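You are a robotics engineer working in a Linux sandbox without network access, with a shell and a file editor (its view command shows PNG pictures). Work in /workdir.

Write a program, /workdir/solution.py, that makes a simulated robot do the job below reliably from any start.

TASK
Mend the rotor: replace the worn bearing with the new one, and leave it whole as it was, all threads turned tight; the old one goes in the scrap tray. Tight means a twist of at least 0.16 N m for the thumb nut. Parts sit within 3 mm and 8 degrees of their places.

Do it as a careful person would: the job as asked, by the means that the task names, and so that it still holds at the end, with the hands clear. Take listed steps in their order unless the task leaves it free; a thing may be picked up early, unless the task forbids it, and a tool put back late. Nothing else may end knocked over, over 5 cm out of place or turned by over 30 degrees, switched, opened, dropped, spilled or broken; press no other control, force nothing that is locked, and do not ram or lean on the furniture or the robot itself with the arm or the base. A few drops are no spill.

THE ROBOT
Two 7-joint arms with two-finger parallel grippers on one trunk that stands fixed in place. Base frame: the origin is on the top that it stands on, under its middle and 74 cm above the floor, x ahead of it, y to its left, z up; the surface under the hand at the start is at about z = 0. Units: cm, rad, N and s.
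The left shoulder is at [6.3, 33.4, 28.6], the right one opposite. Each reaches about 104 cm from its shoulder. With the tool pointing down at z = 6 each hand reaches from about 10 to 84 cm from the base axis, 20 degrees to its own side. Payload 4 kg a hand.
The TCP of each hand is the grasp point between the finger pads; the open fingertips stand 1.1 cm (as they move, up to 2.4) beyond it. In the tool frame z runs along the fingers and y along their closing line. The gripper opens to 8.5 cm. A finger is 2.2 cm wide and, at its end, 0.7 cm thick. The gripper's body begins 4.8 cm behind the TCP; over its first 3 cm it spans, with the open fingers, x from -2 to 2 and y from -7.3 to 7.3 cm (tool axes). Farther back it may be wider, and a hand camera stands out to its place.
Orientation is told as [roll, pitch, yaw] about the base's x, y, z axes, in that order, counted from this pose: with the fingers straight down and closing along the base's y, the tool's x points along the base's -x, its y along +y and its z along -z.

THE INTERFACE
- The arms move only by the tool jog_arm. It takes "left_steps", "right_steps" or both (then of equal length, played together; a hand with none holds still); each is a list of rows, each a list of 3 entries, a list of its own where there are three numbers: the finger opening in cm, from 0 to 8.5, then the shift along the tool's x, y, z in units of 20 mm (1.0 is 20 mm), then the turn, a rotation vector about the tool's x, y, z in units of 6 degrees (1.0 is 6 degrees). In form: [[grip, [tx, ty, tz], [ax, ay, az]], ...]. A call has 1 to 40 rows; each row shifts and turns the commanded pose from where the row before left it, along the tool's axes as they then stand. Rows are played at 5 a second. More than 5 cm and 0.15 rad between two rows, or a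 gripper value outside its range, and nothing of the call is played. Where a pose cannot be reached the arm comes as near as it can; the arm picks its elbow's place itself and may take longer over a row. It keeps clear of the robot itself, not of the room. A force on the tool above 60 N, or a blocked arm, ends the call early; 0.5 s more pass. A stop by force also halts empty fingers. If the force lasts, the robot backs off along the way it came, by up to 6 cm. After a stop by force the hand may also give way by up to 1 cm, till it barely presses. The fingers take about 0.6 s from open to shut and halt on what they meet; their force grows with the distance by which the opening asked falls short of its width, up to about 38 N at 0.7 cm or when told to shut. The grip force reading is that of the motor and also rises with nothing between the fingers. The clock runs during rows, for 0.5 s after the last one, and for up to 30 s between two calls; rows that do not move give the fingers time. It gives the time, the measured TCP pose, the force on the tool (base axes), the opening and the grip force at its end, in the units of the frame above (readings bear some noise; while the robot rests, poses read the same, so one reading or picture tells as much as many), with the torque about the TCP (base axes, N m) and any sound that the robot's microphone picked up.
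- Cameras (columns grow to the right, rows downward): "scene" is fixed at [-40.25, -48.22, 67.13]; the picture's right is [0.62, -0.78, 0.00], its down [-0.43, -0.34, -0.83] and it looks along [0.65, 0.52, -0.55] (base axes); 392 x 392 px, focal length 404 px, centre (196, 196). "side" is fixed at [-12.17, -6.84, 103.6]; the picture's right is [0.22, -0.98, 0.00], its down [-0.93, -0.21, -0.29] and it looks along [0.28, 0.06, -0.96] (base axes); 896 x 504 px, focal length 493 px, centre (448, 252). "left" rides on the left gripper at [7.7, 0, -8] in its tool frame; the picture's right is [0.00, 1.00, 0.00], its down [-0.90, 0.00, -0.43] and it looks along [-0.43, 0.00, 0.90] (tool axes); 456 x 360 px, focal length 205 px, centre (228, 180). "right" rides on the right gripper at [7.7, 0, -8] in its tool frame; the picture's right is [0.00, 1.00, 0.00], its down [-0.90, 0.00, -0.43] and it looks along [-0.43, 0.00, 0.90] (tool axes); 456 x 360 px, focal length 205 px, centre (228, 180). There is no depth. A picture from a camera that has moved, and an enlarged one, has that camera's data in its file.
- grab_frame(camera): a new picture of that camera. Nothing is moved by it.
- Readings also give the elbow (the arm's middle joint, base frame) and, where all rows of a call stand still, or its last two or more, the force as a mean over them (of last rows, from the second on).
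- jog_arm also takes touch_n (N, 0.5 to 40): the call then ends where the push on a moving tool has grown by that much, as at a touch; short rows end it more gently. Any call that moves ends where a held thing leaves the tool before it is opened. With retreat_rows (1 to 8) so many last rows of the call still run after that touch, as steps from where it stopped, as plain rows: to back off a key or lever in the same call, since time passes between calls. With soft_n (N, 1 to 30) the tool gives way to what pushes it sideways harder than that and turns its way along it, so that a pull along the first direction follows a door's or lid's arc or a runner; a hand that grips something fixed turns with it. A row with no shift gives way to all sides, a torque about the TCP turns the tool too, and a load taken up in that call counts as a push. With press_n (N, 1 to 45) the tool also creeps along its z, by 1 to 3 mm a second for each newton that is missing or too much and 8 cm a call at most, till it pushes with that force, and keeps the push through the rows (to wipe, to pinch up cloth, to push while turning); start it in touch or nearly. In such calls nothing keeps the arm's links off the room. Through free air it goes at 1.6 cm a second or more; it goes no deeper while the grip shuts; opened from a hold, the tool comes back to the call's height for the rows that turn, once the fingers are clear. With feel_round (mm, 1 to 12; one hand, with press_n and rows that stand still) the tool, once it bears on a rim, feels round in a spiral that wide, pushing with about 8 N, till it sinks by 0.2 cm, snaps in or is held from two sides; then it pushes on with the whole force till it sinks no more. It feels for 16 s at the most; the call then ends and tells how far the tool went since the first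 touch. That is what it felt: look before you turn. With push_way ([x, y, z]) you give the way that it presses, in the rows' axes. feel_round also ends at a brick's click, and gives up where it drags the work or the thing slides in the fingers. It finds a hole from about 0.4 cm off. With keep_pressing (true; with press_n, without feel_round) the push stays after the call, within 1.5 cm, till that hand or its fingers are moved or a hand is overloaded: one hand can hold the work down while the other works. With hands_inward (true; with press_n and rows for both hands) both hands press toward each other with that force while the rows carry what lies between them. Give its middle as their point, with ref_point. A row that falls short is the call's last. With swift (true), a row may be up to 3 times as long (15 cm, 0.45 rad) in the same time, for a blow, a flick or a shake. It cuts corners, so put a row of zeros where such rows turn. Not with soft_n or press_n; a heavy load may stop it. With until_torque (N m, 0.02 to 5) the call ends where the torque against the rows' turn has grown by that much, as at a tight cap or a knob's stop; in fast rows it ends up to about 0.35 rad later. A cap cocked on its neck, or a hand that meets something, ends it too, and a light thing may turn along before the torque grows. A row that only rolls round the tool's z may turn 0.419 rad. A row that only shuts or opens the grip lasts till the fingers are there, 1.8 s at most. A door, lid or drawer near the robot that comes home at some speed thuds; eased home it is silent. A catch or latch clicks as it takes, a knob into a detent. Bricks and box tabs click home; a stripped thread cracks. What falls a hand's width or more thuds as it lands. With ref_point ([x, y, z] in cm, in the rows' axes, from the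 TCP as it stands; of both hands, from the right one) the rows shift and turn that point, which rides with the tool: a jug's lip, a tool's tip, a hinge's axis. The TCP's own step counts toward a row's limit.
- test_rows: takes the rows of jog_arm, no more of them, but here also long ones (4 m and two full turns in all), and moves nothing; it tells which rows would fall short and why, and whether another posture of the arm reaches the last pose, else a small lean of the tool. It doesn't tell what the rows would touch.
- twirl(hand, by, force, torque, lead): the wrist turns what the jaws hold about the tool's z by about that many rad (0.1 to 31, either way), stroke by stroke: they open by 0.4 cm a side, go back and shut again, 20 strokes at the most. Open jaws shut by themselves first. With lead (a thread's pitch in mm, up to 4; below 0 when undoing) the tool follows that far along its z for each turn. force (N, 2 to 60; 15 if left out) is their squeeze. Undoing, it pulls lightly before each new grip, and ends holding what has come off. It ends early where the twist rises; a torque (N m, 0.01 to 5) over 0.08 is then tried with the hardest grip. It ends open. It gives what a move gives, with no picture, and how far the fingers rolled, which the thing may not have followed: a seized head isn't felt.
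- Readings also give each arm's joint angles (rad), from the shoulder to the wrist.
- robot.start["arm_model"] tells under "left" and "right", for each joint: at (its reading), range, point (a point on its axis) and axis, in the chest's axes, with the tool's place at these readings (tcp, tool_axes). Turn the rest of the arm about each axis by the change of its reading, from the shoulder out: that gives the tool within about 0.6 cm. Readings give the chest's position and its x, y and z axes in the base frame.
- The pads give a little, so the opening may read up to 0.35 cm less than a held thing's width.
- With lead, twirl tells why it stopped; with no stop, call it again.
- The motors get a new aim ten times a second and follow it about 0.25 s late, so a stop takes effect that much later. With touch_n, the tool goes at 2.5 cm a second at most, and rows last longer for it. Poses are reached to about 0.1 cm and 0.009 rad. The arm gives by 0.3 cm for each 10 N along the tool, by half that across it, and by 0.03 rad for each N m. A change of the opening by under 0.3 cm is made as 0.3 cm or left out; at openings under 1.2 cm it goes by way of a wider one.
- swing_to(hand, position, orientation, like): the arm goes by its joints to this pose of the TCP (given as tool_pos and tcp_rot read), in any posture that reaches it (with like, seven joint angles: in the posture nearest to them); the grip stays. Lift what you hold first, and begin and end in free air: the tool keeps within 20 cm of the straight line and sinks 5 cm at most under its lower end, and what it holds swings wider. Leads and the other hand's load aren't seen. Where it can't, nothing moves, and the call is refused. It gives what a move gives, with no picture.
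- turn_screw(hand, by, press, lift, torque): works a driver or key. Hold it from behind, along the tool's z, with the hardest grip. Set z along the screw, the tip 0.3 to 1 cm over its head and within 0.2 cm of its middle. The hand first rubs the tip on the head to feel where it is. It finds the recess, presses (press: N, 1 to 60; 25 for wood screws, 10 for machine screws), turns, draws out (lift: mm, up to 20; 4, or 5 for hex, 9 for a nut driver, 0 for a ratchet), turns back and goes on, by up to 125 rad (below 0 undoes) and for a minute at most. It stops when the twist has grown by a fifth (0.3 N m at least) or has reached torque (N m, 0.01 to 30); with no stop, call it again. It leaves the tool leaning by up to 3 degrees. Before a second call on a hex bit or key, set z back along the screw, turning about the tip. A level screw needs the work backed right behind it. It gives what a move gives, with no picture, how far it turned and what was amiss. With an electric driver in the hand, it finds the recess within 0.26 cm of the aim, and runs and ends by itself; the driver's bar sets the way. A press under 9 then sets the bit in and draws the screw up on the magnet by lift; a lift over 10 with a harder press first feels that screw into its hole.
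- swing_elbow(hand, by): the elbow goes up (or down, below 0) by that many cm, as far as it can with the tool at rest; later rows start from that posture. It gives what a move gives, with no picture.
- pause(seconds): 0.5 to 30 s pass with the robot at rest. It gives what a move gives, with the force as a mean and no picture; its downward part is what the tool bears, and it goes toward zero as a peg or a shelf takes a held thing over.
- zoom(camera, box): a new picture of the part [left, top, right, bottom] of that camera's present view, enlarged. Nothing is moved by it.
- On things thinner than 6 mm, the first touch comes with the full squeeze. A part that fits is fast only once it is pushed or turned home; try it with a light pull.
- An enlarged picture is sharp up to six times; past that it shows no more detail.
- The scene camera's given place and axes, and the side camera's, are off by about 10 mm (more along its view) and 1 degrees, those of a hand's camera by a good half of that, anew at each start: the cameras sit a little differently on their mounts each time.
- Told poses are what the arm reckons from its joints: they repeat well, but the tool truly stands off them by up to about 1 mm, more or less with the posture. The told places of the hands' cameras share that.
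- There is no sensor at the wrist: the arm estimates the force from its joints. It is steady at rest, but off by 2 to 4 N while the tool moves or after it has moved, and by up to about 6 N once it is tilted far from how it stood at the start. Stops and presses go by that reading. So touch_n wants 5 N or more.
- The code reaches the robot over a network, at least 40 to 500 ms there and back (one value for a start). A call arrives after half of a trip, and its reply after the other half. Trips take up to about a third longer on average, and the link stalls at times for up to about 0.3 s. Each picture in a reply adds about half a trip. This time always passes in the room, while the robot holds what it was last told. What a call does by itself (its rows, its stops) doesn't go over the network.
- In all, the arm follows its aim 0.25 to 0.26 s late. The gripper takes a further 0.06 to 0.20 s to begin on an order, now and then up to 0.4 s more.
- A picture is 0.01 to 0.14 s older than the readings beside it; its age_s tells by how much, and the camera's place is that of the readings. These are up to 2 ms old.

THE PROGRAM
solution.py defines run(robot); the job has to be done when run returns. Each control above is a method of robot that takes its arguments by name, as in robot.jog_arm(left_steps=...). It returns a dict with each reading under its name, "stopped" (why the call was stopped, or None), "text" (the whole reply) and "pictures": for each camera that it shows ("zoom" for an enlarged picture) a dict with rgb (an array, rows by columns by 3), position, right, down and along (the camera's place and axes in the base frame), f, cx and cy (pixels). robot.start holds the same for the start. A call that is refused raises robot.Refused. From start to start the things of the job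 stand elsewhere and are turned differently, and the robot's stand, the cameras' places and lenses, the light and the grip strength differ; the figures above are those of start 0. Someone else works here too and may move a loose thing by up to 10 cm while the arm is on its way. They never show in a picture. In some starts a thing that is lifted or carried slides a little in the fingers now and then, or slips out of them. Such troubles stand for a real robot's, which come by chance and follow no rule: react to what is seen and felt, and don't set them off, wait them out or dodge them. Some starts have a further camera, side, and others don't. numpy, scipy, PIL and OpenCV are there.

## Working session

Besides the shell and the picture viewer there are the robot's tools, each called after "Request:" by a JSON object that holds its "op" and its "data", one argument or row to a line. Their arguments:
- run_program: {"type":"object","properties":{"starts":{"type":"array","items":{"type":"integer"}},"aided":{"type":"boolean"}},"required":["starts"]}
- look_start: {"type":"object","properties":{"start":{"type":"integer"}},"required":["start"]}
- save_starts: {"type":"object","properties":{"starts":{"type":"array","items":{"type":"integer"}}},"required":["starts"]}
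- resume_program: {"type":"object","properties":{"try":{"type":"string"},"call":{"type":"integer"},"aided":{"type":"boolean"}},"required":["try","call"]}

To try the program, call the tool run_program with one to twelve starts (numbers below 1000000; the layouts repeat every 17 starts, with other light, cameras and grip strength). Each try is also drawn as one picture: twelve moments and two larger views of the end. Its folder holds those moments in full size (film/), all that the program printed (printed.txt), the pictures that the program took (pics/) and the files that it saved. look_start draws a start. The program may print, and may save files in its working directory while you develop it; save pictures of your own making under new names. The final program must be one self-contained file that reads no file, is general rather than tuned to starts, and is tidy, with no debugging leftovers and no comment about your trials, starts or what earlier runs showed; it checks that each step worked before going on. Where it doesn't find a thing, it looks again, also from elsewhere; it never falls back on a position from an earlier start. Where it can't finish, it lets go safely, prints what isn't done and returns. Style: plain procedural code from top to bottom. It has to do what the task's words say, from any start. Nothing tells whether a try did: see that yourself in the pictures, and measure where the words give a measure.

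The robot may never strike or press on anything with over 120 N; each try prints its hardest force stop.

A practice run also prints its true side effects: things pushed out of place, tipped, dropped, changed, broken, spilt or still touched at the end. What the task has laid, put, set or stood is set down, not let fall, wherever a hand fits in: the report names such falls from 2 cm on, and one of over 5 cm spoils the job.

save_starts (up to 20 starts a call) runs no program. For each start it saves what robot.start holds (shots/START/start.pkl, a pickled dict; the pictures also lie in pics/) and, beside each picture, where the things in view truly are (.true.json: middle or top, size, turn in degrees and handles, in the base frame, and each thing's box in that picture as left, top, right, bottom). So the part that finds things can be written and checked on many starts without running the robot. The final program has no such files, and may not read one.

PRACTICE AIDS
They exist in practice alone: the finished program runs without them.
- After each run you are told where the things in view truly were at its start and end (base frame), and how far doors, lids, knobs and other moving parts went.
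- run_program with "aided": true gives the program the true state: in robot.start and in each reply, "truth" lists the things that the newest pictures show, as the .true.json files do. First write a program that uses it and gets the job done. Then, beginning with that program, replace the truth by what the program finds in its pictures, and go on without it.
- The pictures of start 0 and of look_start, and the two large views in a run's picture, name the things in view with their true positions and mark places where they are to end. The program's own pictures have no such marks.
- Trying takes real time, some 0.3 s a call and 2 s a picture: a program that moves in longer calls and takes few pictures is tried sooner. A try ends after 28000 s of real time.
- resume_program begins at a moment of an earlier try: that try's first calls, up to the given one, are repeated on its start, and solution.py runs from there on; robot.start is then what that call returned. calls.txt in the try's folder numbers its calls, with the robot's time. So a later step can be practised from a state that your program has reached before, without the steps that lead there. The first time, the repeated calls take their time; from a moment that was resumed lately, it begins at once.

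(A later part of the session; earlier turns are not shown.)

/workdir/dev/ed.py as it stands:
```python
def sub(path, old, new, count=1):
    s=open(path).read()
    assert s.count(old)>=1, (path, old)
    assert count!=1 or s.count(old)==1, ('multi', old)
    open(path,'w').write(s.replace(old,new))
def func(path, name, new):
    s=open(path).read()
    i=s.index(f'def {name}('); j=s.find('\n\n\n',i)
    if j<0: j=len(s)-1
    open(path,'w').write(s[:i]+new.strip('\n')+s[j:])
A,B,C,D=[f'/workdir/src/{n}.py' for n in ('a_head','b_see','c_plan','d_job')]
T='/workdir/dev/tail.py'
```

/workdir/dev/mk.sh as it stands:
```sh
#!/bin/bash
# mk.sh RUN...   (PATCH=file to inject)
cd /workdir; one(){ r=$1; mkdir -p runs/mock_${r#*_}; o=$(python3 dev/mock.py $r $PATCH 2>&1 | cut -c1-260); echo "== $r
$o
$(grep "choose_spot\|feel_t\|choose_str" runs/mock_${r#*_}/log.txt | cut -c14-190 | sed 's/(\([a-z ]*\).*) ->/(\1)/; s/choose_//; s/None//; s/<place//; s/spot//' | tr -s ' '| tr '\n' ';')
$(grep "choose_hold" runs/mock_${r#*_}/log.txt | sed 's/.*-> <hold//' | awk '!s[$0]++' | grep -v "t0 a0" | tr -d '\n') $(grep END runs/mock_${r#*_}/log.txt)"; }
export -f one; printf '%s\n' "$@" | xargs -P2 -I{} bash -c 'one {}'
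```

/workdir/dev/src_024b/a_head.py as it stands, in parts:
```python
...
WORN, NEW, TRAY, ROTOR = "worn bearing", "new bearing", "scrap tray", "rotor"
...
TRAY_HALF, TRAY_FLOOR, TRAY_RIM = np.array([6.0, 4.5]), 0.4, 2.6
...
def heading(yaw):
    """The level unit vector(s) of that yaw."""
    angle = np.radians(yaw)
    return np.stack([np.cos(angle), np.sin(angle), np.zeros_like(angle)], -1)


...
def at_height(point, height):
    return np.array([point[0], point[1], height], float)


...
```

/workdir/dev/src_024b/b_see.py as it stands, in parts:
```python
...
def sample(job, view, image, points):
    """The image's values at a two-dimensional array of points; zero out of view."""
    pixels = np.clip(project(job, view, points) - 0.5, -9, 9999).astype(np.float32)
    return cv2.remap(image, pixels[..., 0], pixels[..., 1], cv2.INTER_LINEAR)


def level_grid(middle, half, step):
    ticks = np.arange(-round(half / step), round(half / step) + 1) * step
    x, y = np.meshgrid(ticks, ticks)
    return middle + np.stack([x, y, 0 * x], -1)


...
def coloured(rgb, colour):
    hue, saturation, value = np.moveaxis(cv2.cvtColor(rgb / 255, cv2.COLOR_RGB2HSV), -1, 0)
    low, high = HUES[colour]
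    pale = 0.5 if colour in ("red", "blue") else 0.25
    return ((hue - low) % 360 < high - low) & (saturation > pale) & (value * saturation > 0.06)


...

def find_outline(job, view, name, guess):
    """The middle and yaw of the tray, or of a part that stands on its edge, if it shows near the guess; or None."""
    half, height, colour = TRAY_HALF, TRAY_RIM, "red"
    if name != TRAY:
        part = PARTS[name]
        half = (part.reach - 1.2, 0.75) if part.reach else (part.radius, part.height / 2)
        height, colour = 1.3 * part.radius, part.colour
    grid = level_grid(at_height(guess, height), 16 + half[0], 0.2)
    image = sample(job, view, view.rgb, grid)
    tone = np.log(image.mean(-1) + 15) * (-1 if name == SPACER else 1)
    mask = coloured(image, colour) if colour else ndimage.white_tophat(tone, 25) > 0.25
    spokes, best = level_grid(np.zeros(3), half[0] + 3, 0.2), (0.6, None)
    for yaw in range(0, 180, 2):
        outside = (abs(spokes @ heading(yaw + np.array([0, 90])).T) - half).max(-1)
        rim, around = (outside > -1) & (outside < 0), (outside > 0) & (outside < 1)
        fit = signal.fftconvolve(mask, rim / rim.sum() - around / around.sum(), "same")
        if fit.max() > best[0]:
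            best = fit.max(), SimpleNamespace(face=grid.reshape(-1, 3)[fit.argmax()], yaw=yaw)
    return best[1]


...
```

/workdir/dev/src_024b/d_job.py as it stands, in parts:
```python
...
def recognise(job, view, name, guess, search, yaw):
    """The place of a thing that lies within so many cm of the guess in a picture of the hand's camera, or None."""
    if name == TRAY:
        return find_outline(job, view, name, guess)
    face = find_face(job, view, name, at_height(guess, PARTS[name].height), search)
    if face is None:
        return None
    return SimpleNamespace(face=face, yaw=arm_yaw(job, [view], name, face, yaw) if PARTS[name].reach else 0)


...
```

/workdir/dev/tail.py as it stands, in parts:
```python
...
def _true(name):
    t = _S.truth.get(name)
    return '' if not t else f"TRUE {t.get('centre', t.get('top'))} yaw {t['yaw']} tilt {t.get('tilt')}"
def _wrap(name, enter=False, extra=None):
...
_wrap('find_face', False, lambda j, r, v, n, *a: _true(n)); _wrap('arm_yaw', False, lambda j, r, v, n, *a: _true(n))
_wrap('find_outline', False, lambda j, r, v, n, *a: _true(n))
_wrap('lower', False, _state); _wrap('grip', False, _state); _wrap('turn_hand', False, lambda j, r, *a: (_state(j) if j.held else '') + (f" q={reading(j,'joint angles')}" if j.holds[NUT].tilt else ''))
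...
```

```bash
cd /workdir && for s in 94 96 98 102 105; do echo "== $s"; awk '/tighten_nut\(/{f=1} f' runs/024_start$s/log.txt | grep -E 'turn_hand|let_go|!!|check_rotor|find_face|arm_yaw|END' | tail -22 | cut -c1-210; done
```

```text
== 94
 713.2 #518    let_go() -> None Mz=0.19 thumb nut: 
 717.2 #519    turn_hand([15.26  0.09 14.06], -184.26, 35.74) -> 35.74 
 723.3 #521    turn_hand([15.26  0.09 14.06], 35.74, -184.26, still=2, until_torque=0.34) -> -184.26 p=[15.12  0.03 14.89] F=[-1.  -1.1  0.7] M=[-0.1   0.39  0.13] w=3.41 g=34.1 
 724.5 #522    let_go() -> None Mz=0.12 thumb nut: 
 728.6 #523    turn_hand([15.26  0.09 13.96], -184.26, 35.74) -> 35.74 
 734.1 #525         !! jog_arm ['stopped in row 16 (left hand): the torque grew by the amount asked; the commanded pose is now the measured one']
 734.1 #525    turn_hand([15.26  0.09 13.96], 35.74, -184.26, still=2, until_torque=0.34) -> -153.18 p=[15.35  0.1  14.78] F=[ 2.5 -2.5 -0.4] M=[ 0.35 -0.23 -0.13] w=3.41 g=33.8 
 735.0 #526    let_go() -> None Mz=0.06 thumb nut: 
 738.0 #528    turn_hand([15.26  0.09 13.9 ], -153.18, -161.18, still=2) -> -161.18 p=[15.25  0.04 14.76] F=[ 3.4 -1.5 -1.9] M=[0.05 0.25 0.35] w=3.36 g=33.6 
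 739.0 #529    let_go() -> None Mz=0.0 thumb nut: 
 742.0 #531    turn_hand([15.26  0.09 13.9 ], -161.18, -169.18, still=2) -> -169.18 p=[15.1   0.03 14.81] F=[ 1.  -1.6 -0.8] M=[0.17 0.08 0.3 ] w=3.31 g=31.4 
 743.1 #532    let_go() -> None Mz=0.18 thumb nut: 
 745.5 #534    turn_hand([15.26  0.09 13.9 ], -169.18, -177.18, still=2) -> -177.18 p=[15.21  0.04 14.79] F=[ 3.1 -1.8  1.3] M=[-0.26  0.34  0.68] w=3.31 g=33.9 
 746.6 #535    let_go() -> None Mz=0.12 thumb nut: 
 750.6 #536    turn_hand([15.26  0.09 13.9 ], -177.18, 35.74) -> 35.74 
 753.6 #538    turn_hand([15.26  0.09 13.9 ], 35.74, 27.74, still=2) -> 27.74 p=[15.26  0.05 14.8 ] F=[ 2.8  0.4 -0.9] M=[0.01 0.2  0.52] w=3.36 g=34.2 
 754.6 #539    let_go() -> None Mz=0.09 thumb nut: 
 754.6 #539  check_rotor()
 757.8 #545    find_face(<view left>, thumb nut, [15.26  0.09 13.9 ], 1.00) -> [15.23  0.1  13.9 ] 
 757.8 #545    arm_yaw([<view left>], rinse arm, [15.26  0.09 12.1 ], -65.00, 20) -> -64.50 
 757.8 #545    arm_yaw([<view left>], wash arm, [15.26  0.09  7.3 ], 89.50, 20) -> 90.00 
 757.8 #545  END real 2997 cpu 29
== 96
 808.0 #508    turn_hand([ 9.88 -5.07 14.17], 25.81, -194.19, still=2, until_torque=0.35) -> -194.19 p=[ 9.86 -5.04 15.01] F=[ 0.   0.5 -0.4] M=[-0.2   0.03  0.06] w=3.4 g=36.0 
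 809.1 #509    let_go() -> None Mz=-0.04 thumb nut: 
 813.3 #510    turn_hand([ 9.88 -5.07 14.08], -194.19, 25.81) -> 25.81 
 821.4 #512    turn_hand([ 9.88 -5.07 14.08], 25.81, -194.19, still=2, until_torque=0.35) -> -194.19 p=[ 9.85 -5.06 14.96] F=[-1.3  0.8 -0.3] M=[-0.1  -0.1   0.03] w=3.36 g=35.2 
 822.7 #513    let_go() -> None Mz=-0.09 thumb nut: 
 827.0 #514    turn_hand([ 9.88 -5.07 13.98], -194.19, 25.81) -> 25.81 
 832.6 #516         !! jog_arm ['stopped in row 15 (left hand): the torque grew by the amount asked; the commanded pose is now the measured one']
 832.6 #516    turn_hand([ 9.88 -5.07 13.98], 25.81, -194.19, still=2, until_torque=0.35) -> -156.80 p=[ 9.86 -5.03 14.82] F=[1.1 0.2 1.7] M=[-0.04 -0.05 -0.25] w=3.29 g=35.3 
 834.0 #517    let_go() -> None Mz=-0.03 thumb nut: 
 837.4 #519    turn_hand([ 9.88 -5.07 13.91], -156.80, -164.80, still=2) -> -164.80 p=[ 9.91 -5.03 14.83] F=[1.3 1.4 1. ] M=[ 0.05 -0.09  0.52] w=3.36 g=36.1 
 838.5 #520    let_go() -> None Mz=0.0 thumb nut: 
 841.9 #522    turn_hand([ 9.88 -5.07 13.9 ], -164.80, -172.80, still=2) -> -172.80 p=[ 9.93 -5.04 14.8 ] F=[1.5 1.  0.2] M=[-0.11 -0.19  0.42] w=3.4 g=35.7 
 843.2 #523    let_go() -> None Mz=0.03 thumb nut: 
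 845.9 #525    turn_hand([ 9.88 -5.07 13.9 ], -172.80, -180.80, still=2) -> -180.80 p=[ 9.87 -5.04 14.79] F=[0.4 0.6 0.9] M=[-0.06  0.02  0.21] w=3.36 g=36.0 
 847.2 #526    let_go() -> None Mz=0.0 thumb nut: 
 850.1 #528    turn_hand([ 9.88 -5.07 13.9 ], -180.80, -188.80, still=2) -> -188.80 p=[ 9.85 -5.04 14.8 ] F=[0.9 3.9 0.7] M=[-0.16  0.16  0.51] w=3.29 g=36.1 
 851.2 #529    let_go() -> None Mz=0.0 thumb nut: 
 851.2 #529  check_rotor()
 859.0 #537    find_face(<view left>, thumb nut, [ 9.88 -5.07 13.9 ], 1.00) -> [ 9.92 -5.08 13.9 ] 
 859.0 #537    arm_yaw([<view left>], rinse arm, [ 9.88 -5.07 12.1 ], -64.50, 20) -> -64.50 
 859.0 #537    arm_yaw([<view left>], wash arm, [ 9.88 -5.07  7.3 ], -90.00, 20) -> -89.50 
 859.0 #537  END real 3390 cpu 32
== 98
 668.4 #436    let_go() -> None Mz=-0.06 thumb nut: 
 672.5 #437    turn_hand([ 9.79  0.04 14.39], -193.42, 26.58) -> 26.58 
 680.4 #439    turn_hand([ 9.79  0.04 14.39], 26.58, -193.42, still=2, until_torque=0.35) -> -193.42 p=[ 9.79  0.01 15.22] F=[ 0.9 -1.7 -0.3] M=[ 0.18  0.24 -0.07] w=3.27 g=44.8 
 681.5 #440    let_go() -> None Mz=-0.06 thumb nut: 
 685.6 #441    turn_hand([ 9.79  0.04 14.29], -193.42, 26.58) -> 26.58 
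 692.5 #443    turn_hand([ 9.79  0.04 14.29], 26.58, -193.42, still=2, until_torque=0.35) -> -193.42 p=[ 9.83 -0.01 15.17] F=[ 3.1 -1.2 -1.5] M=[ 0.12 -0.07 -0.11] w=3.34 g=45.1 
 693.6 #444    let_go() -> None Mz=-0.08 thumb nut: 
 697.7 #445    turn_hand([ 9.79  0.04 14.2 ], -193.42, 26.58) -> 26.58 
 703.1 #447         !! jog_arm ['stopped in row 15 (left hand): the torque grew by the amount asked; the commanded pose is now the measured one']
 703.1 #447    turn_hand([ 9.79  0.04 14.2 ], 26.58, -193.42, still=2, until_torque=0.35) -> -153.59 p=[ 9.85  0.05 15.07] F=[0.9 0.3 0.4] M=[ 0.04 -0.08 -0.44] w=3.38 g=44.6 
 704.2 #448    let_go() -> None Mz=-0.09 thumb nut: 
 707.2 #450    turn_hand([ 9.79  0.04 14.13], -153.59, -161.59, still=2) -> -161.59 p=[ 9.78  0.   15.1 ] F=[-0.4 -1.3  0.3] M=[ 0.18 -0.21  0.3 ] w=3.38 g=44.8 
 708.5 #451    let_go() -> None Mz=-0.04 thumb nut: 
 711.1 #453    turn_hand([ 9.79  0.04 14.12], -161.59, -169.59, still=2) -> -169.59 p=[ 9.79  0.   15.1 ] F=[ 0.9 -0.6  0. ] M=[0.06 0.09 0.04] w=3.31 g=44.8 
 712.1 #454    let_go() -> None Mz=-0.03 thumb nut: 
 715.0 #456    turn_hand([ 9.79  0.04 14.12], -169.59, -177.59, still=2) -> -177.59 p=[ 9.83  0.01 15.1 ] F=[ 1.  -1.6 -0.3] M=[0.24 0.07 0.75] w=3.31 g=44.8 
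 716.1 #457    let_go() -> None Mz=-0.13 thumb nut: 
 716.1 #457  check_rotor()
 724.0 #465    find_face(<view left>, thumb nut, [ 9.79  0.04 13.9 ], 1.00) -> [ 9.83  0.07 13.9 ] 
 724.0 #465    arm_yaw([<view left>], rinse arm, [ 9.79  0.04 12.1 ], -64.50, 20) -> -64.50 
 724.0 #465    arm_yaw([<view left>], wash arm, [9.79 0.04 7.3 ], 90.00, 20) -> 90.50 
 724.0 #465  END real 2922 cpu 26
== 102
 698.1 #463    turn_hand([ 9.75 -4.93 14.17], 25.64, -194.36, still=2, until_torque=0.30) -> -194.36 p=[ 9.82 -4.91 14.97] F=[-0.1  2.8  0.2] M=[ 0.24 -0.12  0.09] w=3.37 g=30.0 
 699.1 #464    let_go() -> None Mz=0.06 thumb nut: 
 703.3 #465    turn_hand([ 9.75 -4.93 14.08], -194.36, 25.64) -> 25.64 
 709.7 #467    turn_hand([ 9.75 -4.93 14.08], 25.64, -194.36, still=2, until_torque=0.30) -> -194.36 p=[ 9.85 -4.91 14.89] F=[0.6 3.5 1.1] M=[ 0.   -0.33 -0.09] w=3.37 g=29.8 
 711.0 #468    let_go() -> None Mz=-0.09 thumb nut: 
 715.1 #469    turn_hand([ 9.75 -4.93 13.98], -194.36, 25.64) -> 25.64 
 721.0 #471         !! jog_arm ['stopped in row 16 (left hand): the torque grew by the amount asked; the commanded pose is now the measured one']
 721.0 #471    turn_hand([ 9.75 -4.93 13.98], 25.64, -194.36, still=2, until_torque=0.29) -> -156.11 p=[ 9.84 -4.89 14.73] F=[-2.6 -0.3  0.7] M=[ 0.2  -0.3  -0.24] w=3.37 g=29.9 
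 722.1 #472    let_go() -> None Mz=-0.11 thumb nut: 
 724.7 #474    turn_hand([ 9.75 -4.93 13.91], -156.11, -164.11, still=2) -> -164.11 p=[ 9.86 -4.88 14.8 ] F=[ 1.1  0.5 -3.2] M=[ 0.11 -0.31  0.29] w=3.37 g=29.7 
 725.8 #475    let_go() -> None Mz=-0.03 thumb nut: 
 728.9 #477    turn_hand([ 9.75 -4.93 13.91], -164.11, -172.11, still=2) -> -172.11 p=[ 9.82 -4.89 14.92] F=[-1.5 -0.4 -0.8] M=[ 0.15 -0.31  0.41] w=3.4 g=29.6 
 730.1 #478    let_go() -> None Mz=0.06 thumb nut: 
 732.8 #480    turn_hand([ 9.75 -4.93 13.9 ], -172.11, -180.11, still=2) -> -180.11 p=[ 9.85 -4.9  14.92] F=[0.8 0.  0.2] M=[ 0.18 -0.39  0.23] w=3.37 g=29.3 
 734.0 #481    let_go() -> None Mz=-0.02 thumb nut: 
 737.0 #483    turn_hand([ 9.75 -4.93 13.9 ], -180.11, -188.11, still=2) -> -188.11 p=[ 9.9 -4.9 14.9] F=[ 0.6 -0.7  1.4] M=[ 0.09 -0.27  0.44] w=3.29 g=29.3 
 738.1 #484    let_go() -> None Mz=-0.07 thumb nut: 
 738.1 #484  check_rotor()
 744.5 #491    find_face(<view left>, thumb nut, [ 9.75 -4.93 13.9 ], 1.00) -> [ 9.79 -4.93 13.9 ] 
 744.5 #491    arm_yaw([<view left>], rinse arm, [ 9.75 -4.93 12.1 ], -65.00, 20) -> -65.50 
 744.5 #491    arm_yaw([<view left>], wash arm, [ 9.75 -4.93  7.3 ], -90.00, 20) -> -89.50 
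 744.5 #491  END real 2987 cpu 29
== 105
1496.1 #903    turn_hand([ 10.39 -24.94  13.98], -105.67, -175.67, still=2, until_torque=0.32) -> -175.67 p=[ 11.22 -24.86  15.39] F=[1.3 0.3 2.5] M=[ 0.08 -0.08 -0.03] w=3.38 g=32.7  q=[ 1.04  0.96 -0.24  1.1 
1497.4 #904    let_go() -> None Mz=-0.03 thumb nut: 
1500.4 #905    turn_hand([ 10.39 -24.94  13.95], -175.67, -105.67) -> -105.67  q=[ 0.94  0.6  -0.53  1.99 -1.41  0.06  1.93]
1504.7 #907         !! jog_arm ['stopped in row 11 (left hand): the torque grew by the amount asked; the commanded pose is now the measured one']
1504.7 #907    turn_hand([ 10.39 -24.94  13.95], -105.67, -175.67, still=2, until_torque=0.33) -> -169.56 p=[ 11.05 -24.83  15.41] F=[-2.8 -2.7  0.1] M=[ 0.07  0.1  -0.18] w=3.35 g=32.6  q=[ 1.02  0.91 -0.25  1
1505.8 #908    let_go() -> None Mz=0.04 thumb nut: 
1508.6 #909    turn_hand([ 10.39 -24.94  13.92], -169.56, -105.67) -> -105.67  q=[ 0.87  0.64 -0.64  1.99 -1.35 -0.02  1.91]
1511.5 #911    turn_hand([ 10.39 -24.94  13.92], -105.67, -113.67, still=2) -> -113.67 p=[ 10.79 -24.18  15.01] F=[-3.5 -1.8  0.8] M=[-0.02 -0.03  0.66] w=3.35 g=33.0  q=[ 1.    0.6  -0.36  1.94 -1.23  0.25  1.
1512.7 #912    let_go() -> None Mz=0.15 thumb nut: 
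1516.3 #914    turn_hand([ 10.39 -24.94  13.92], -113.67, -121.67, still=2) -> -121.67 p=[ 10.86 -24.22  14.99] F=[-1.7 -1.4 -0.2] M=[0.04 0.03 0.23] w=3.38 g=32.3  q=[ 1.01  0.62 -0.29  1.87 -1.06  0.42  1.83]
1517.4 #915    let_go() -> None Mz=-0.04 thumb nut: 
1521.6 #917    turn_hand([ 10.39 -24.94  13.91], -121.67, -129.67, still=2) -> -129.67 p=[ 10.96 -24.32  14.98] F=[-0.6 -2.8  0.7] M=[0.08 0.16 0.16] w=3.31 g=30.9  q=[ 1.    0.65 -0.26  1.79 -0.93  0.56  1.84]
1523.5 #918    let_go() -> None Mz=0.18 thumb nut: 
1527.1 #920    turn_hand([ 10.39 -24.94  13.91], -129.67, -137.67, still=2) -> -137.67 p=[ 11.1  -24.33  14.99] F=[-1.1  1.1  1.3] M=[0.27 0.   0.47] w=3.31 g=32.8  q=[ 0.99  0.69 -0.24  1.7  -0.84  0.69  1.86]
1528.2 #921    let_go() -> None Mz=0.03 thumb nut: 
1531.6 #923    turn_hand([ 10.39 -24.94  13.91], -137.67, -145.67, still=2) -> -145.67 p=[ 11.11 -24.45  14.96] F=[-2.5 -0.7  0.1] M=[0.09 0.05 0.49] w=3.35 g=32.8  q=[ 0.99  0.74 -0.24  1.59 -0.74  0.82  1.88]
1533.0 #924    let_go() -> None Mz=0.07 thumb nut: 
1533.0 #924  check_rotor()
1537.1 #930    find_face(<view left>, thumb nut, [ 10.39 -24.94  13.9 ], 1.00) -> [ 10.43 -24.91  13.9 ] 
1537.1 #930    arm_yaw([<view left>], rinse arm, [ 10.39 -24.94  12.1 ], -19.50, 20) -> -19.00 
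1537.1 #930    arm_yaw([<view left>], wash arm, [ 10.39 -24.94   7.3 ], -45.00, 20) -> -45.00 
1537.1 #930  END real 5529 cpu 84
```

```bash
cd /workdir && cat build.sh; ls runs/024_start96; grep -n 'hardest\|force stop' -r runs/024_start96/*.txt | head -5; sed -n '/390.3/,/451.1/p' runs/024_start96/log.txt | cut -c1-220 | head -70
```

```text
#!/bin/bash
cd /workdir; cat src/a_head.py src/b_see.py src/c_plan.py src/d_job.py > main.py
if [ "$1" = final ]; then cp main.py solution.py; else cat main.py dev/tail.py "$@" > solution.py; fi
python3 -m pyflakes main.py 2>/dev/null; python3 -c "import ast;ast.parse(open('solution.py').read())"; wc -l main.py
calls.txt
film
film.png
job.pkl
log.txt
pics
printed.txt
solution.py
 390.3 #248           !! jog_arm ['stopped in row 15 (left hand): the held thing left the tool; the commanded pose is now the measured one']
 390.3 #248    find_again()
 391.8 #249    take(wash arm)
 391.8 #249      pick(wash arm)
 393.2 #251          approach(<hold wash arm t0 a-3.8 s0>, [ 9.88 -5.07  7.3 ], [-89.99], [rotor]) -> -89.99 q=[ 1.34  0.39 -0.18  1.77  0.08  0.99  0.02]
 393.2 #251        choose_hold(wash arm, <place [ 9.88 -5.07  7.3 ] -90.0>, [rotor]) -> <hold wash arm t0 a-3.8 s0> 
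 396.3 #254        approach(<hold wash arm t0 a-3.8 s0>, [ 9.88 -5.07  7.3 ], [-89.99], [rotor], 3.20) -> -89.99 q=[ 1.36  0.53 -0.17  1.88  0.13  0.74 -0.02]
 396.3 #255        arm_yaw([<view left>], wash arm, [ 9.88 -5.07  7.3 ], -89.99, 12) -> -89.99 
 401.3 #258        grip(<hold wash arm t0 a-3.8 s0>) -> True p=[ 9.96 -8.91  7.47] F=[ 1.  -0.4  1.2] M=[0.09 0.16 0.03] w=3.31 g=35.5 
 405.6 #259           !! jog_arm ['stopped in row 19 (left hand): the held thing left the tool; the commanded pose is now the measured one']
 405.6 #259    find_again()
 407.2 #260    take(wash arm)
 407.2 #260      pick(wash arm)
 408.3 #262          approach(<hold wash arm t0 a-3.8 s0>, [ 9.88 -5.07  7.3 ], [-89.99], [rotor]) -> -89.99 q=[ 1.32  0.39 -0.21  1.76  0.09  0.99  0.01]
 408.3 #262        choose_hold(wash arm, <place [ 9.88 -5.07  7.3 ] -90.0>, [rotor]) -> <hold wash arm t0 a-3.8 s0> 
 411.4 #265        approach(<hold wash arm t0 a-3.8 s0>, [ 9.88 -5.07  7.3 ], [-89.99], [rotor], 3.20) -> -89.99 q=[ 1.34  0.54 -0.19  1.88  0.14  0.74 -0.04]
 411.4 #266        arm_yaw([<view left>], wash arm, [ 9.88 -5.07  7.3 ], -89.99, 12) -> -86.49 
 416.5 #269        grip(<hold wash arm t0 a-3.8 s0>) -> True p=[10.14 -8.81  7.49] F=[-0.8  0.6  2.5] M=[-0.11  0.13  0.  ] w=3.31 g=35.6 
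 422.4 #270    lay_aside()
 425.7 #273      approach(<hold wash arm t0 a-3.8 s0>, [23.88  2.93  2.6 ], [255.], [wash arm], 3.30) -> 255.00 q=[ 0.99  0.56 -0.16  2.06  0.18  0.52  0.55]
 429.9 #275      lower(2.78) -> 0.03 p=[22.93 -0.79  2.81] F=[-0.6  1.  -1.7] M=[-0.27  0.   -0.03] w=3.31 g=36.0 
 431.3 #276      let_go() -> None Mz=-0.02 wash arm: 
 433.4 #277      end lay_aside -> True 
 433.4 #277  carry(worn bearing, scrap)
 433.4 #277    take(worn bearing)
 433.4 #277      pick(worn bearing)
 433.4 #278          approach(<hold worn bearing t-30 a0 s0>, [ 9.88 -5.07  4.7 ], <(24,)>, [rotor]) -> 195.00 q=[ 0.91  0.31 -0.25  1.9   0.1   0.95  0.63]
 433.4 #278        choose_hold(worn bearing, <place [ 9.88 -5.07  4.7 ] 0.0>, [rotor]) -> <hold worn bearing t-30 a0 s0> 
 439.4 #281             elbow [24.51, 24.1, 65.3] -> [14.99, 19.79, 67.51] dp [-0.    0.02  0.01] dt 2.8 [ 0.48  0.52 -0.79  1.91 -0.2   0.92  1.8 ] [ 1.    0.39 -0.06  1.92 -0.57  1.05  2.17] []
 440.7 #282        approach(<hold worn bearing t-30 a0 s0>, [ 9.88 -5.07  4.7 ], <(24,)>, [rotor], 3.20) -> 195.00 q=[ 0.97  0.6  -0.1   2.02 -0.67  0.78  2.36]
 444.9 #285        grip(<hold worn bearing t-30 a0 s0>) -> True p=[10.51 -4.94  6.11] F=[ 1.4 -1.2  1. ] M=[ 0.15  0.13 -0.12] w=4.07 g=35.8 
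 451.1 #286    scrap()
```

```bash
cd /workdir && rm -rf dev/src_024b && python3 - <<'E'
import sys; sys.path.insert(0,'/workdir/dev')
from ed import *
func(B,'find_outline','''def find_tray(job, view, guess):
    """The middle and yaw of the tray's rim, if it shows near the guess; or None."""
    grid = level_grid(at_height(guess, TRAY_RIM), 16 + TRAY_HALF[0], 0.2)
    mask = coloured(sample(job, view, view.rgb, grid), "red")
    spokes, best = level_grid(np.zeros(3), TRAY_HALF[0] + 3, 0.2), (0.6, None)
    for yaw in range(0, 180, 2):
        outside = (abs(spokes @ heading(yaw + np.array([0, 90])).T) - TRAY_HALF).max(-1)
        rim, around = (outside > -1) & (outside < 0), (outside > 0) & (outside < 1)
        fit = signal.fftconvolve(mask, rim / rim.sum() - around / around.sum(), "same")
        if fit.max() > best[0]:
            best = fit.max(), SimpleNamespace(face=grid.reshape(-1, 3)[fit.argmax()], yaw=yaw)
    return best[1]
''')
sub(D,'return find_outline(job, view, name, guess)','return find_tray(job, view, guess)')
sub(T,"_wrap('find_outline', False, lambda j, r, v, n, *a: _true(n))","_wrap('find_tray', False, lambda j, r, *a: _true(TRAY))")
E
./build.sh; grep -n 'find_outline' -r src dev/*.py | head; diff -r src dev/src_024 | head -60; grep -n '^24[6-9]\|^25[0-9]' runs/024_start96/calls.txt | cut -c1-200 | head -20
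```

```text
1495 main.py
dev/mock.py:71:m.find_outline=lambda job,view,name,guess: old.places[m.TRAY]
dev/x_drop.py:49:                view = grab(job); place = find_outline(job, view, name, middle)
diff -r src/b_see.py dev/src_024/b_see.py
182,186c182,193
< def find_tray(job, view, guess):
<     """The middle and yaw of the tray's rim, if it shows near the guess; or None."""
<     grid = level_grid(at_height(guess, TRAY_RIM), 16 + TRAY_HALF[0], 0.2)
<     mask = coloured(sample(job, view, view.rgb, grid), "red")
<     spokes, best = level_grid(np.zeros(3), TRAY_HALF[0] + 3, 0.2), (0.6, None)
---
> def find_outline(job, view, name, guess):
>     """The middle and yaw of the tray, or of a part that stands on its edge, if it shows near the guess; or None."""
>     half, height, colour = TRAY_HALF, TRAY_RIM, "red"
>     if name != TRAY:
>         part = PARTS[name]
>         half = (part.reach - 1.2, 0.75) if part.reach else (part.radius, part.height / 2)
>         height, colour = 1.3 * part.radius, part.colour
>     grid = level_grid(at_height(guess, height), 16 + half[0], 0.2)
>     image = sample(job, view, view.rgb, grid)
>     tone = np.log(image.mean(-1) + 15) * (-1 if name == SPACER else 1)
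>     mask = coloured(image, colour) if colour else ndimage.white_tophat(tone, 25) > 0.25
>     spokes, best = level_grid(np.zeros(3), half[0] + 3, 0.2), (0.6, None)
188c195
<         outside = (abs(spokes @ heading(yaw + np.array([0, 90])).T) - TRAY_HALF).max(-1)
---
>         outside = (abs(spokes @ heading(yaw + np.array([0, 90])).T) - half).max(-1)
diff -r src/d_job.py dev/src_024/d_job.py
104c104
<         return find_tray(job, view, guess)
---
>         return find_outline(job, view, name, guess)
246:246 385.0 s jog_arm
247:247 386.8 s jog_arm
248:248 390.3 s jog_arm
249:249 391.8 s jog_arm
250:250 393.2 s jog_arm
251:251 393.5 s test_rows
252:252 393.7 s test_rows
253:253 395.1 s jog_arm
254:254 396.3 s jog_arm
255:255 396.5 s grab_frame
256:256 397.6 s jog_arm
257:257 399.5 s jog_arm
258:258 401.3 s jog_arm
259:259 405.6 s jog_arm
```

```bash
cd /workdir && sed -i 's/m.find_outline=lambda job,view,name,guess:/m.find_tray=lambda job,view,guess:/' dev/mock.py && export OMP_NUM_THREADS=1 && timeout 500 dev/mk.sh 015_start4 2>&1 | tail -5
```

```text
== 015_start4
The rotor is mended and the worn bearing lies in the scrap tray.
{'out': ((4.2), 314, [[3.0, 36.0], [28.0, 25.0]]), 'swings': 10, 'flip': (0), 'limit': 0, 'stray': 8, 'swdev': (1.3), 'rej': 0, 'n': 1891, 'room': ((1.5), 286), 'mast': ((12.9), 49)}
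 strokes() <hold thumb nut t0 a0 s0> [-194.39 25.61]; feel_table() True ; () True [27.75 1. 2.6 ] 90.0>; feel_table() True ; () True [ 25.75 -23. 2. ] 300.0>; () True [21.75 -3. 1.7 ] 0.0>; () True [ 19.75 -27. 0.8 ] 0.0>; feel_table() ; () True [19.75 3. 2. ] 0.0>;
 wash arm t0 a-3.8 s180>  worn bearing t-30 a0 s0>  new bearing t-30 a0 s0>   474.4 #406  END real 25 cpu 26
```

Request:
{"op": "run_program", "data": {
  "starts": [106,107,108,109,110,111,114,115,118,122,131,132]
}}

```text
start 106: the program ran to its end; ended at 705 s after 472 calls; force stops 0; side effects: none; picture: runs/025_start106/film.png
truly, at the start (base frame, cm): new bearing middle [5.0, -15.3, 0.6], turned -54.0 degrees; wash arm middle [9.8, -5.0, 6.0], turned -90.0 degrees; slide ring middle [9.8, -5.0, 9.7], turned -90.0 degrees; rinse arm middle [9.8, -5.0, 11.3], turned -65.0 degrees; thumb nut middle [9.8, -5.0, 13.1], turned -90.0 degrees; scrap tray top [21.3, 28.0, 0.4], turned -79.0 degrees; leaflet middle [48.3, -3.0, 13.3], turned -90.0 degrees; scrap tray middle [21.3, 28.0, 1.3], turned -79.0 degrees
truly, at the end (base frame, cm): new bearing middle [9.9, -5.0, 4.1], turned -70.0 degrees; wash arm middle [9.8, -5.1, 6.0], turned -90.0 degrees; spacer middle [9.8, -5.0, 8.3], turned -75.0 degrees; slide ring middle [9.8, -5.1, 9.7], turned -91.0 degrees; rinse arm middle [9.8, -4.9, 11.3], turned -65.0 degrees; thumb nut middle [9.8, -5.0, 13.1], turned 41.0 degrees; worn bearing middle [21.2, 27.7, 1.0], turned -156.0 degrees; scrap tray top [21.3, 28.0, 0.4], turned -79.0 degrees; scrap tray middle [21.3, 28.0, 1.3], turned -79.0 degrees; leaflet middle [48.3, -3.0, 13.3], turned -90.0 degrees
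The rotor is mended and the worn bearing lies in the scrap tray.

start 107: the program ran to its end; ended at 854 s after 473 calls; force stops 0; side effects: none; picture: runs/025_start107/film.png
truly, at the start (base frame, cm): new bearing middle [32.3, -21.4, 0.6], turned -148.0 degrees; wash arm middle [9.8, -5.0, 6.0], turned -90.0 degrees; spacer middle [9.8, -5.0, 8.3], turned -90.0 degrees; slide ring middle [9.8, -5.0, 9.7], turned -90.0 degrees; rinse arm middle [9.8, -5.0, 11.3], turned -65.0 degrees; thumb nut middle [9.8, -5.0, 13.1], turned -90.0 degrees; worn bearing middle [9.8, -5.0, 4.1], turned -90.0 degrees; scrap tray top [25.0, 20.1, 0.4], turned -58.0 degrees; leaflet middle [50.2, -0.7, 13.3], turned -91.0 degrees; scrap tray middle [25.0, 20.1, 1.3], turned -58.0 degrees
truly, at the end (base frame, cm): new bearing middle [9.9, -5.0, 4.1], turned 32.0 degrees; wash arm middle [9.8, -5.1, 6.0], turned -90.0 degrees; spacer middle [9.8, -4.9, 8.3], turned 150.0 degrees; slide ring middle [9.8, -5.1, 9.7], turned -75.0 degrees; rinse arm middle [9.8, -5.0, 11.3], turned -65.0 degrees; thumb nut middle [9.8, -5.0, 13.1], turned -47.0 degrees; worn bearing middle [25.0, 20.2, 1.0], turned 150.0 degrees; scrap tray top [25.0, 20.1, 0.4], turned -58.0 degrees; scrap tray middle [25.0, 20.1, 1.3], turned -58.0 degrees
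The rotor is mended and the worn bearing lies in the scrap tray.

start 108: the program ran to its end; ended at 811 s after 577 calls; force stops 0; side effects: none; picture: runs/025_start108/film.png
truly, at the start (base frame, cm): new bearing middle [-0.2, 9.5, 0.6], turned -90.0 degrees; wash arm middle [15.2, 10.0, 6.0], turned 90.0 degrees; spacer middle [15.2, 10.0, 8.3], turned 90.0 degrees; slide ring middle [15.2, 10.0, 9.7], turned 90.0 degrees; rinse arm middle [15.2, 10.0, 11.3], turned 115.0 degrees; thumb nut middle [15.2, 10.0, 13.1], turned 90.0 degrees; worn bearing middle [15.2, 10.0, 4.1], turned 90.0 degrees; scrap tray top [4.2, -15.8, 0.4], turned 101.0 degrees
truly, at the end (base frame, cm): new bearing middle [15.3, 10.0, 4.1], turned -150.0 degrees; wash arm middle [15.3, 10.0, 6.0], turned 89.0 degrees; spacer middle [15.2, 10.1, 8.3], turned 30.0 degrees; slide ring middle [15.2, 10.0, 9.7], turned 90.0 degrees; rinse arm middle [15.3, 10.0, 11.3], turned 115.0 degrees; thumb nut middle [15.2, 10.0, 13.1], turned 129.0 degrees; worn bearing middle [4.3, -15.9, 1.0], turned 165.0 degrees; scrap tray top [4.2, -15.8, 0.4], turned 101.0 degrees; scrap tray middle [4.2, -15.8, 1.3], turned 101.0 degrees
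The rotor is mended and the worn bearing lies in the scrap tray.

start 109: the program ran to its end; ended at 749 s after 486 calls; force stops 0; side effects: none; picture: runs/025_start109/film.png
truly, at the start (base frame, cm): new bearing middle [27.5, -18.5, 0.6], turned 72.0 degrees; wash arm middle [9.8, 5.0, 6.0], turned -90.0 degrees; spacer middle [9.8, 5.0, 8.3], turned -90.0 degrees; slide ring middle [9.8, 5.0, 9.7], turned -90.0 degrees; rinse arm middle [9.8, 5.0, 11.3], turned -65.0 degrees; thumb nut middle [9.8, 5.0, 13.1], turned -90.0 degrees; scrap tray top [23.6, 25.1, 0.4], turned -127.0 degrees; leaflet middle [50.0, -6.7, 13.3], turned -97.0 degrees; scrap tray middle [23.6, 25.1, 1.3], turned -127.0 degrees
truly, at the end (base frame, cm): new bearing middle [9.9, 5.0, 4.1], turned -33.0 degrees; wash arm middle [9.8, 5.0, 6.0], turned -90.0 degrees; spacer middle [9.9, 5.0, 8.3], turned -30.0 degrees; slide ring middle [9.8, 5.0, 9.7], turned -135.0 degrees; rinse arm middle [9.8, 5.1, 11.3], turned -65.0 degrees; thumb nut middle [9.8, 5.0, 13.1], turned 25.0 degrees; worn bearing middle [23.7, 25.2, 1.0], turned -150.0 degrees; scrap tray top [23.6, 25.1, 0.4], turned -127.0 degrees; scrap tray middle [23.6, 25.1, 1.3], turned -127.0 degrees; leaflet middle [50.0, -6.7, 13.3], turned -97.0 degrees
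The rotor is mended and the worn bearing lies in the scrap tray.

start 110: the program ran to its end; ended at 719 s after 489 calls; force stops 0; side effects: none; picture: runs/025_start110/film.png
truly, at the start (base frame, cm): new bearing middle [18.6, -20.7, 0.6], turned -161.0 degrees; wash arm middle [9.8, -5.0, 6.0], turned -90.0 degrees; spacer middle [9.8, -5.0, 8.3], turned -90.0 degrees; slide ring middle [9.8, -5.0, 9.7], turned -90.0 degrees; rinse arm middle [9.8, -5.0, 11.3], turned -65.0 degrees; thumb nut middle [9.8, -5.0, 13.1], turned -90.0 degrees; scrap tray top [22.1, 17.8, 0.4], turned -95.0 degrees; leaflet middle [52.1, 6.9, 13.3], turned -91.0 degrees; lid middle [50.3, -55.0, 10.6], turned -84.0 degrees; soda crystals tub middle [50.3, -55.0, 5.4], turned -84.0 degrees
truly, at the end (base frame, cm): new bearing middle [9.9, -4.9, 4.1], turned 49.0 degrees; wash arm middle [9.8, -4.9, 6.0], turned -90.0 degrees; spacer middle [9.8, -4.9, 8.3], turned -60.0 degrees; slide ring middle [9.8, -5.0, 9.7], turned -90.0 degrees; rinse arm middle [9.7, -5.0, 11.3], turned -65.0 degrees; thumb nut middle [9.8, -5.0, 13.1], turned 40.0 degrees; worn bearing middle [22.1, 17.9, 1.0], turned 167.0 degrees; scrap tray top [22.1, 17.8, 0.4], turned -95.0 degrees; scrap tray middle [22.1, 17.8, 1.3], turned -95.0 degrees
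The rotor is mended and the worn bearing lies in the scrap tray.

start 111: the program ran to its end; ended at 722 s after 497 calls; force stops 0; side effects: none; picture: runs/025_start111/film.png
truly, at the start (base frame, cm): new bearing middle [11.2, -11.4, 0.6], turned -117.0 degrees; wash arm middle [15.2, 0.0, 6.0], turned 90.0 degrees; spacer middle [15.2, 0.0, 8.3], turned 90.0 degrees; slide ring middle [15.2, 0.0, 9.7], turned 90.0 degrees; rinse arm middle [15.2, 0.0, 11.3], turned 115.0 degrees; thumb nut middle [15.2, 0.0, 13.1], turned 90.0 degrees; worn bearing middle [15.2, 0.0, 4.1], turned 90.0 degrees; scrap tray top [0.4, -15.9, 0.4], turned 83.0 degrees
truly, at the end (base frame, cm): new bearing middle [15.2, 0.0, 4.1], turned -117.0 degrees; wash arm middle [15.2, -0.1, 6.0], turned 90.0 degrees; spacer middle [15.3, -0.1, 8.3], turned 15.0 degrees; slide ring middle [15.3, 0.0, 9.7], turned 90.0 degrees; rinse arm middle [15.2, 0.0, 11.3], turned 115.0 degrees; thumb nut middle [15.2, 0.0, 13.1], turned 174.0 degrees; worn bearing middle [0.5, -16.1, 1.0], turned 60.0 degrees; scrap tray top [0.4, -15.9, 0.4], turned 83.0 degrees; scrap tray middle [0.4, -15.9, 1.3], turned 83.0 degrees; leaflet middle [-17.2, 1.2, 13.3], turned 89.0 degrees
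The rotor is mended and the worn bearing lies in the scrap tray.

start 114: the program ran to its end; ended at 927 s after 620 calls; force stops 0; side effects: none; picture: runs/025_start114/film.png
truly, at the start (base frame, cm): new bearing middle [3.5, -8.3, 0.6], turned 48.0 degrees; wash arm middle [3.4, 17.8, 6.0], turned -135.0 degrees; spacer middle [3.4, 17.8, 8.3], turned -135.0 degrees; slide ring middle [3.4, 17.8, 9.7], turned -146.0 degrees; rinse arm middle [3.4, 17.8, 11.3], turned -133.0 degrees; thumb nut middle [3.4, 17.8, 13.1], turned -135.0 degrees; worn bearing middle [3.4, 17.8, 4.1], turned -135.0 degrees; scrap tray top [31.6, 32.6, 0.4], turned -149.0 degrees; leaflet middle [36.5, 1.2, 13.3], turned -147.0 degrees; scrap tray middle [31.6, 32.6, 1.3], turned -149.0 degrees
truly, at the end (base frame, cm): new bearing middle [3.5, 17.8, 4.1], turned -117.0 degrees; wash arm middle [3.4, 17.8, 6.0], turned -134.0 degrees; spacer middle [3.4, 17.9, 8.3], turned -105.0 degrees; slide ring middle [3.4, 17.9, 9.7], turned -72.0 degrees; rinse arm middle [3.4, 17.9, 11.3], turned -133.0 degrees; thumb nut middle [3.4, 17.8, 13.1], turned -42.0 degrees; worn bearing middle [31.8, 32.3, 1.0], turned 91.0 degrees; scrap tray top [31.7, 32.4, 0.4], turned -149.0 degrees; scrap tray middle [31.7, 32.4, 1.3], turned -149.0 degrees; leaflet middle [36.5, 1.2, 13.3], turned -147.0 degrees
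The rotor is mended and the worn bearing lies in the scrap tray.

start 115: the program ran to its end; ended at 869 s after 465 calls; force stops 0; side effects: none; picture: runs/025_start115/film.png
truly, at the start (base frame, cm): new bearing middle [22.0, -21.3, 0.6], turned 120.0 degrees; wash arm middle [9.8, 0.0, 6.0], turned -90.0 degrees; slide ring middle [9.8, 0.0, 9.7], turned -90.0 degrees; rinse arm middle [9.8, 0.0, 11.3], turned -65.0 degrees; thumb nut middle [9.8, 0.0, 13.1], turned -90.0 degrees; scrap tray top [28.7, 26.5, 0.4], turned -66.0 degrees; leaflet middle [50.5, -7.4, 13.3], turned -89.0 degrees; scrap tray middle [28.7, 26.5, 1.3], turned -66.0 degrees
truly, at the end (base frame, cm): new bearing middle [9.9, 0.0, 4.1], turned -30.0 degrees; wash arm middle [9.8, -0.1, 6.0], turned -90.0 degrees; spacer middle [9.7, 0.0, 8.3], turned -15.0 degrees; slide ring middle [9.7, 0.0, 9.7], turned -90.0 degrees; rinse arm middle [9.8, -0.1, 11.3], turned -65.0 degrees; thumb nut middle [9.8, 0.0, 13.1], turned 14.0 degrees; worn bearing middle [28.6, 26.6, 1.0], turned 150.0 degrees; scrap tray top [28.7, 26.5, 0.4], turned -66.0 degrees; scrap tray middle [28.7, 26.5, 1.3], turned -66.0 degrees
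The rotor is mended and the worn bearing lies in the scrap tray.

start 118: the program ran to its end; ended at 990 s after 558 calls; force stops 0; side effects: none; picture: runs/025_start118/film.png
truly, at the start (base frame, cm): new bearing middle [14.8, 6.6, 0.6], turned -117.0 degrees; wash arm middle [10.2, -5.0, 6.0], turned 90.0 degrees; slide ring middle [10.2, -5.0, 9.7], turned 90.0 degrees; rinse arm middle [10.2, -5.0, 11.3], turned 115.0 degrees; thumb nut middle [10.2, -5.0, 13.1], turned 90.0 degrees; scrap tray top [3.1, -19.3, 0.4], turned 85.0 degrees
truly, at the end (base frame, cm): new bearing middle [10.3, -5.0, 4.1], turned -117.0 degrees; wash arm middle [10.2, -4.9, 6.0], turned 90.0 degrees; spacer middle [10.1, -5.0, 8.3], turned 74.0 degrees; slide ring middle [10.1, -5.0, 9.7], turned 120.0 degrees; rinse arm middle [10.2, -5.1, 11.3], turned 113.0 degrees; thumb nut middle [10.2, -5.0, 13.1], turned -154.0 degrees; worn bearing middle [3.0, -19.3, 1.0], turned 75.0 degrees; scrap tray top [3.1, -19.3, 0.4], turned 85.0 degrees; scrap tray middle [3.1, -19.3, 1.3], turned 85.0 degrees; leaflet middle [-18.5, 7.3, 13.3], turned 99.0 degrees
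The rotor is mended and the worn bearing lies in the scrap tray.

start 122: the program ran to its end; ended at 1541 s after 940 calls; force stops 0; side effects: none; picture: runs/025_start122/film.png
truly, at the start (base frame, cm): new bearing middle [33.1, -32.7, 0.6], turned -63.0 degrees; wash arm middle [10.5, -24.9, 6.0], turned -45.0 degrees; slide ring middle [10.5, -24.9, 9.7], turned -45.0 degrees; rinse arm middle [10.5, -24.9, 11.3], turned -20.0 degrees; thumb nut middle [10.5, -24.9, 13.1], turned -45.0 degrees; scrap tray top [16.9, -10.1, 0.4], turned 177.0 degrees; leaflet middle [43.7, -6.2, 13.3], turned -51.0 degrees; scrap tray middle [16.9, -10.1, 1.3], turned 177.0 degrees; lid middle [74.5, -31.6, 10.6], turned -39.0 degrees
truly, at the end (base frame, cm): new bearing middle [10.5, -25.0, 4.1], turned -153.0 degrees; wash arm middle [10.5, -24.8, 6.0], turned -46.0 degrees; slide ring middle [10.4, -24.8, 9.7], turned -43.0 degrees; rinse arm middle [10.4, -24.9, 11.3], turned -20.0 degrees; thumb nut middle [10.5, -24.9, 13.1], turned -29.0 degrees; worn bearing middle [16.8, -9.7, 1.0], turned -150.0 degrees; scrap tray top [16.9, -10.1, 0.4], turned 177.0 degrees; scrap tray middle [16.9, -10.1, 1.3], turned 177.0 degrees; leaflet middle [43.7, -6.2, 13.3], turned -51.0 degrees
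The wash arm has slipped from the fingers.
The rinse arm has slipped from the fingers.
Stopped: the nut isn't seen down on its seat.
Not done: check the rotor.

start 131: the program ran to its end; ended at 1043 s after 734 calls; force stops 0; side effects: none; picture: runs/025_start131/film.png
truly, at the start (base frame, cm): new bearing middle [3.5, -8.3, 0.6], turned 48.0 degrees; wash arm middle [3.4, 17.8, 6.0], turned -135.0 degrees; slide ring middle [3.4, 17.8, 9.7], turned -146.0 degrees; rinse arm middle [3.4, 17.8, 11.3], turned -133.0 degrees; thumb nut middle [3.4, 17.8, 13.1], turned -135.0 degrees; scrap tray top [31.6, 32.6, 0.4], turned -149.0 degrees; leaflet middle [36.5, 1.2, 13.3], turned -147.0 degrees; scrap tray middle [31.6, 32.6, 1.3], turned -149.0 degrees
truly, at the end (base frame, cm): new bearing middle [3.3, 17.9, 4.1], turned -162.0 degrees; wash arm middle [3.4, 17.8, 6.0], turned -134.0 degrees; spacer middle [3.3, 17.9, 8.3], turned -16.0 degrees; slide ring middle [3.4, 17.9, 9.7], turned 153.0 degrees; rinse arm middle [3.4, 17.9, 11.3], turned -130.0 degrees; thumb nut middle [3.4, 17.8, 13.1], turned -37.0 degrees; scrap tray top [31.9, 32.5, 0.4], turned -149.0 degrees; scrap tray middle [31.9, 32.5, 1.3], turned -149.0 degrees; leaflet middle [36.5, 1.2, 13.3], turned -147.0 degrees
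The rotor is mended and the worn bearing lies in the scrap tray.

start 132: the program ran to its end; ended at 646 s after 393 calls; force stops 0; side effects: none; picture: runs/025_start132/film.png
truly, at the start (base frame, cm): new bearing middle [22.0, -21.3, 0.6], turned 120.0 degrees; wash arm middle [9.8, 0.0, 6.0], turned -90.0 degrees; slide ring middle [9.8, 0.0, 9.7], turned -90.0 degrees; rinse arm middle [9.8, 0.0, 11.3], turned -65.0 degrees; thumb nut middle [9.8, 0.0, 13.1], turned -90.0 degrees; scrap tray top [28.7, 26.5, 0.4], turned -66.0 degrees; leaflet middle [50.5, -7.4, 13.3], turned -89.0 degrees; scrap tray middle [28.7, 26.5, 1.3], turned -66.0 degrees
truly, at the end (base frame, cm): new bearing middle [21.1, -22.2, 0.6], turned 120.0 degrees; wash arm middle [25.9, 7.9, 1.3], turned -60.0 degrees; spacer middle [33.8, 8.1, 1.0], turned 44.0 degrees; slide ring middle [31.8, 14.2, 0.4], turned -164.0 degrees; rinse arm middle [22.0, 2.0, 1.3], turned -61.0 degrees; thumb nut middle [41.9, 24.1, 0.9], turned -75.0 degrees; worn bearing middle [28.9, 26.6, 1.0], turned 135.0 degrees; scrap tray top [28.7, 26.5, 0.4], turned -66.0 degrees; leaflet middle [50.5, -7.4, 13.3], turned -89.0 degrees; lid middle [50.3, -50.0, 10.6], turned -84.0 degrees; soda crystals tub middle [50.3, -50.0, 5.4], turned -84.0 degrees
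Stopped: the new bearing can't be gripped.
Not done: fit the new bearing; fit the wash arm; fit the spacer; fit the slide ring; fit the rinse arm; start the thumb nut; tighten the thumb nut; check the rotor.
```

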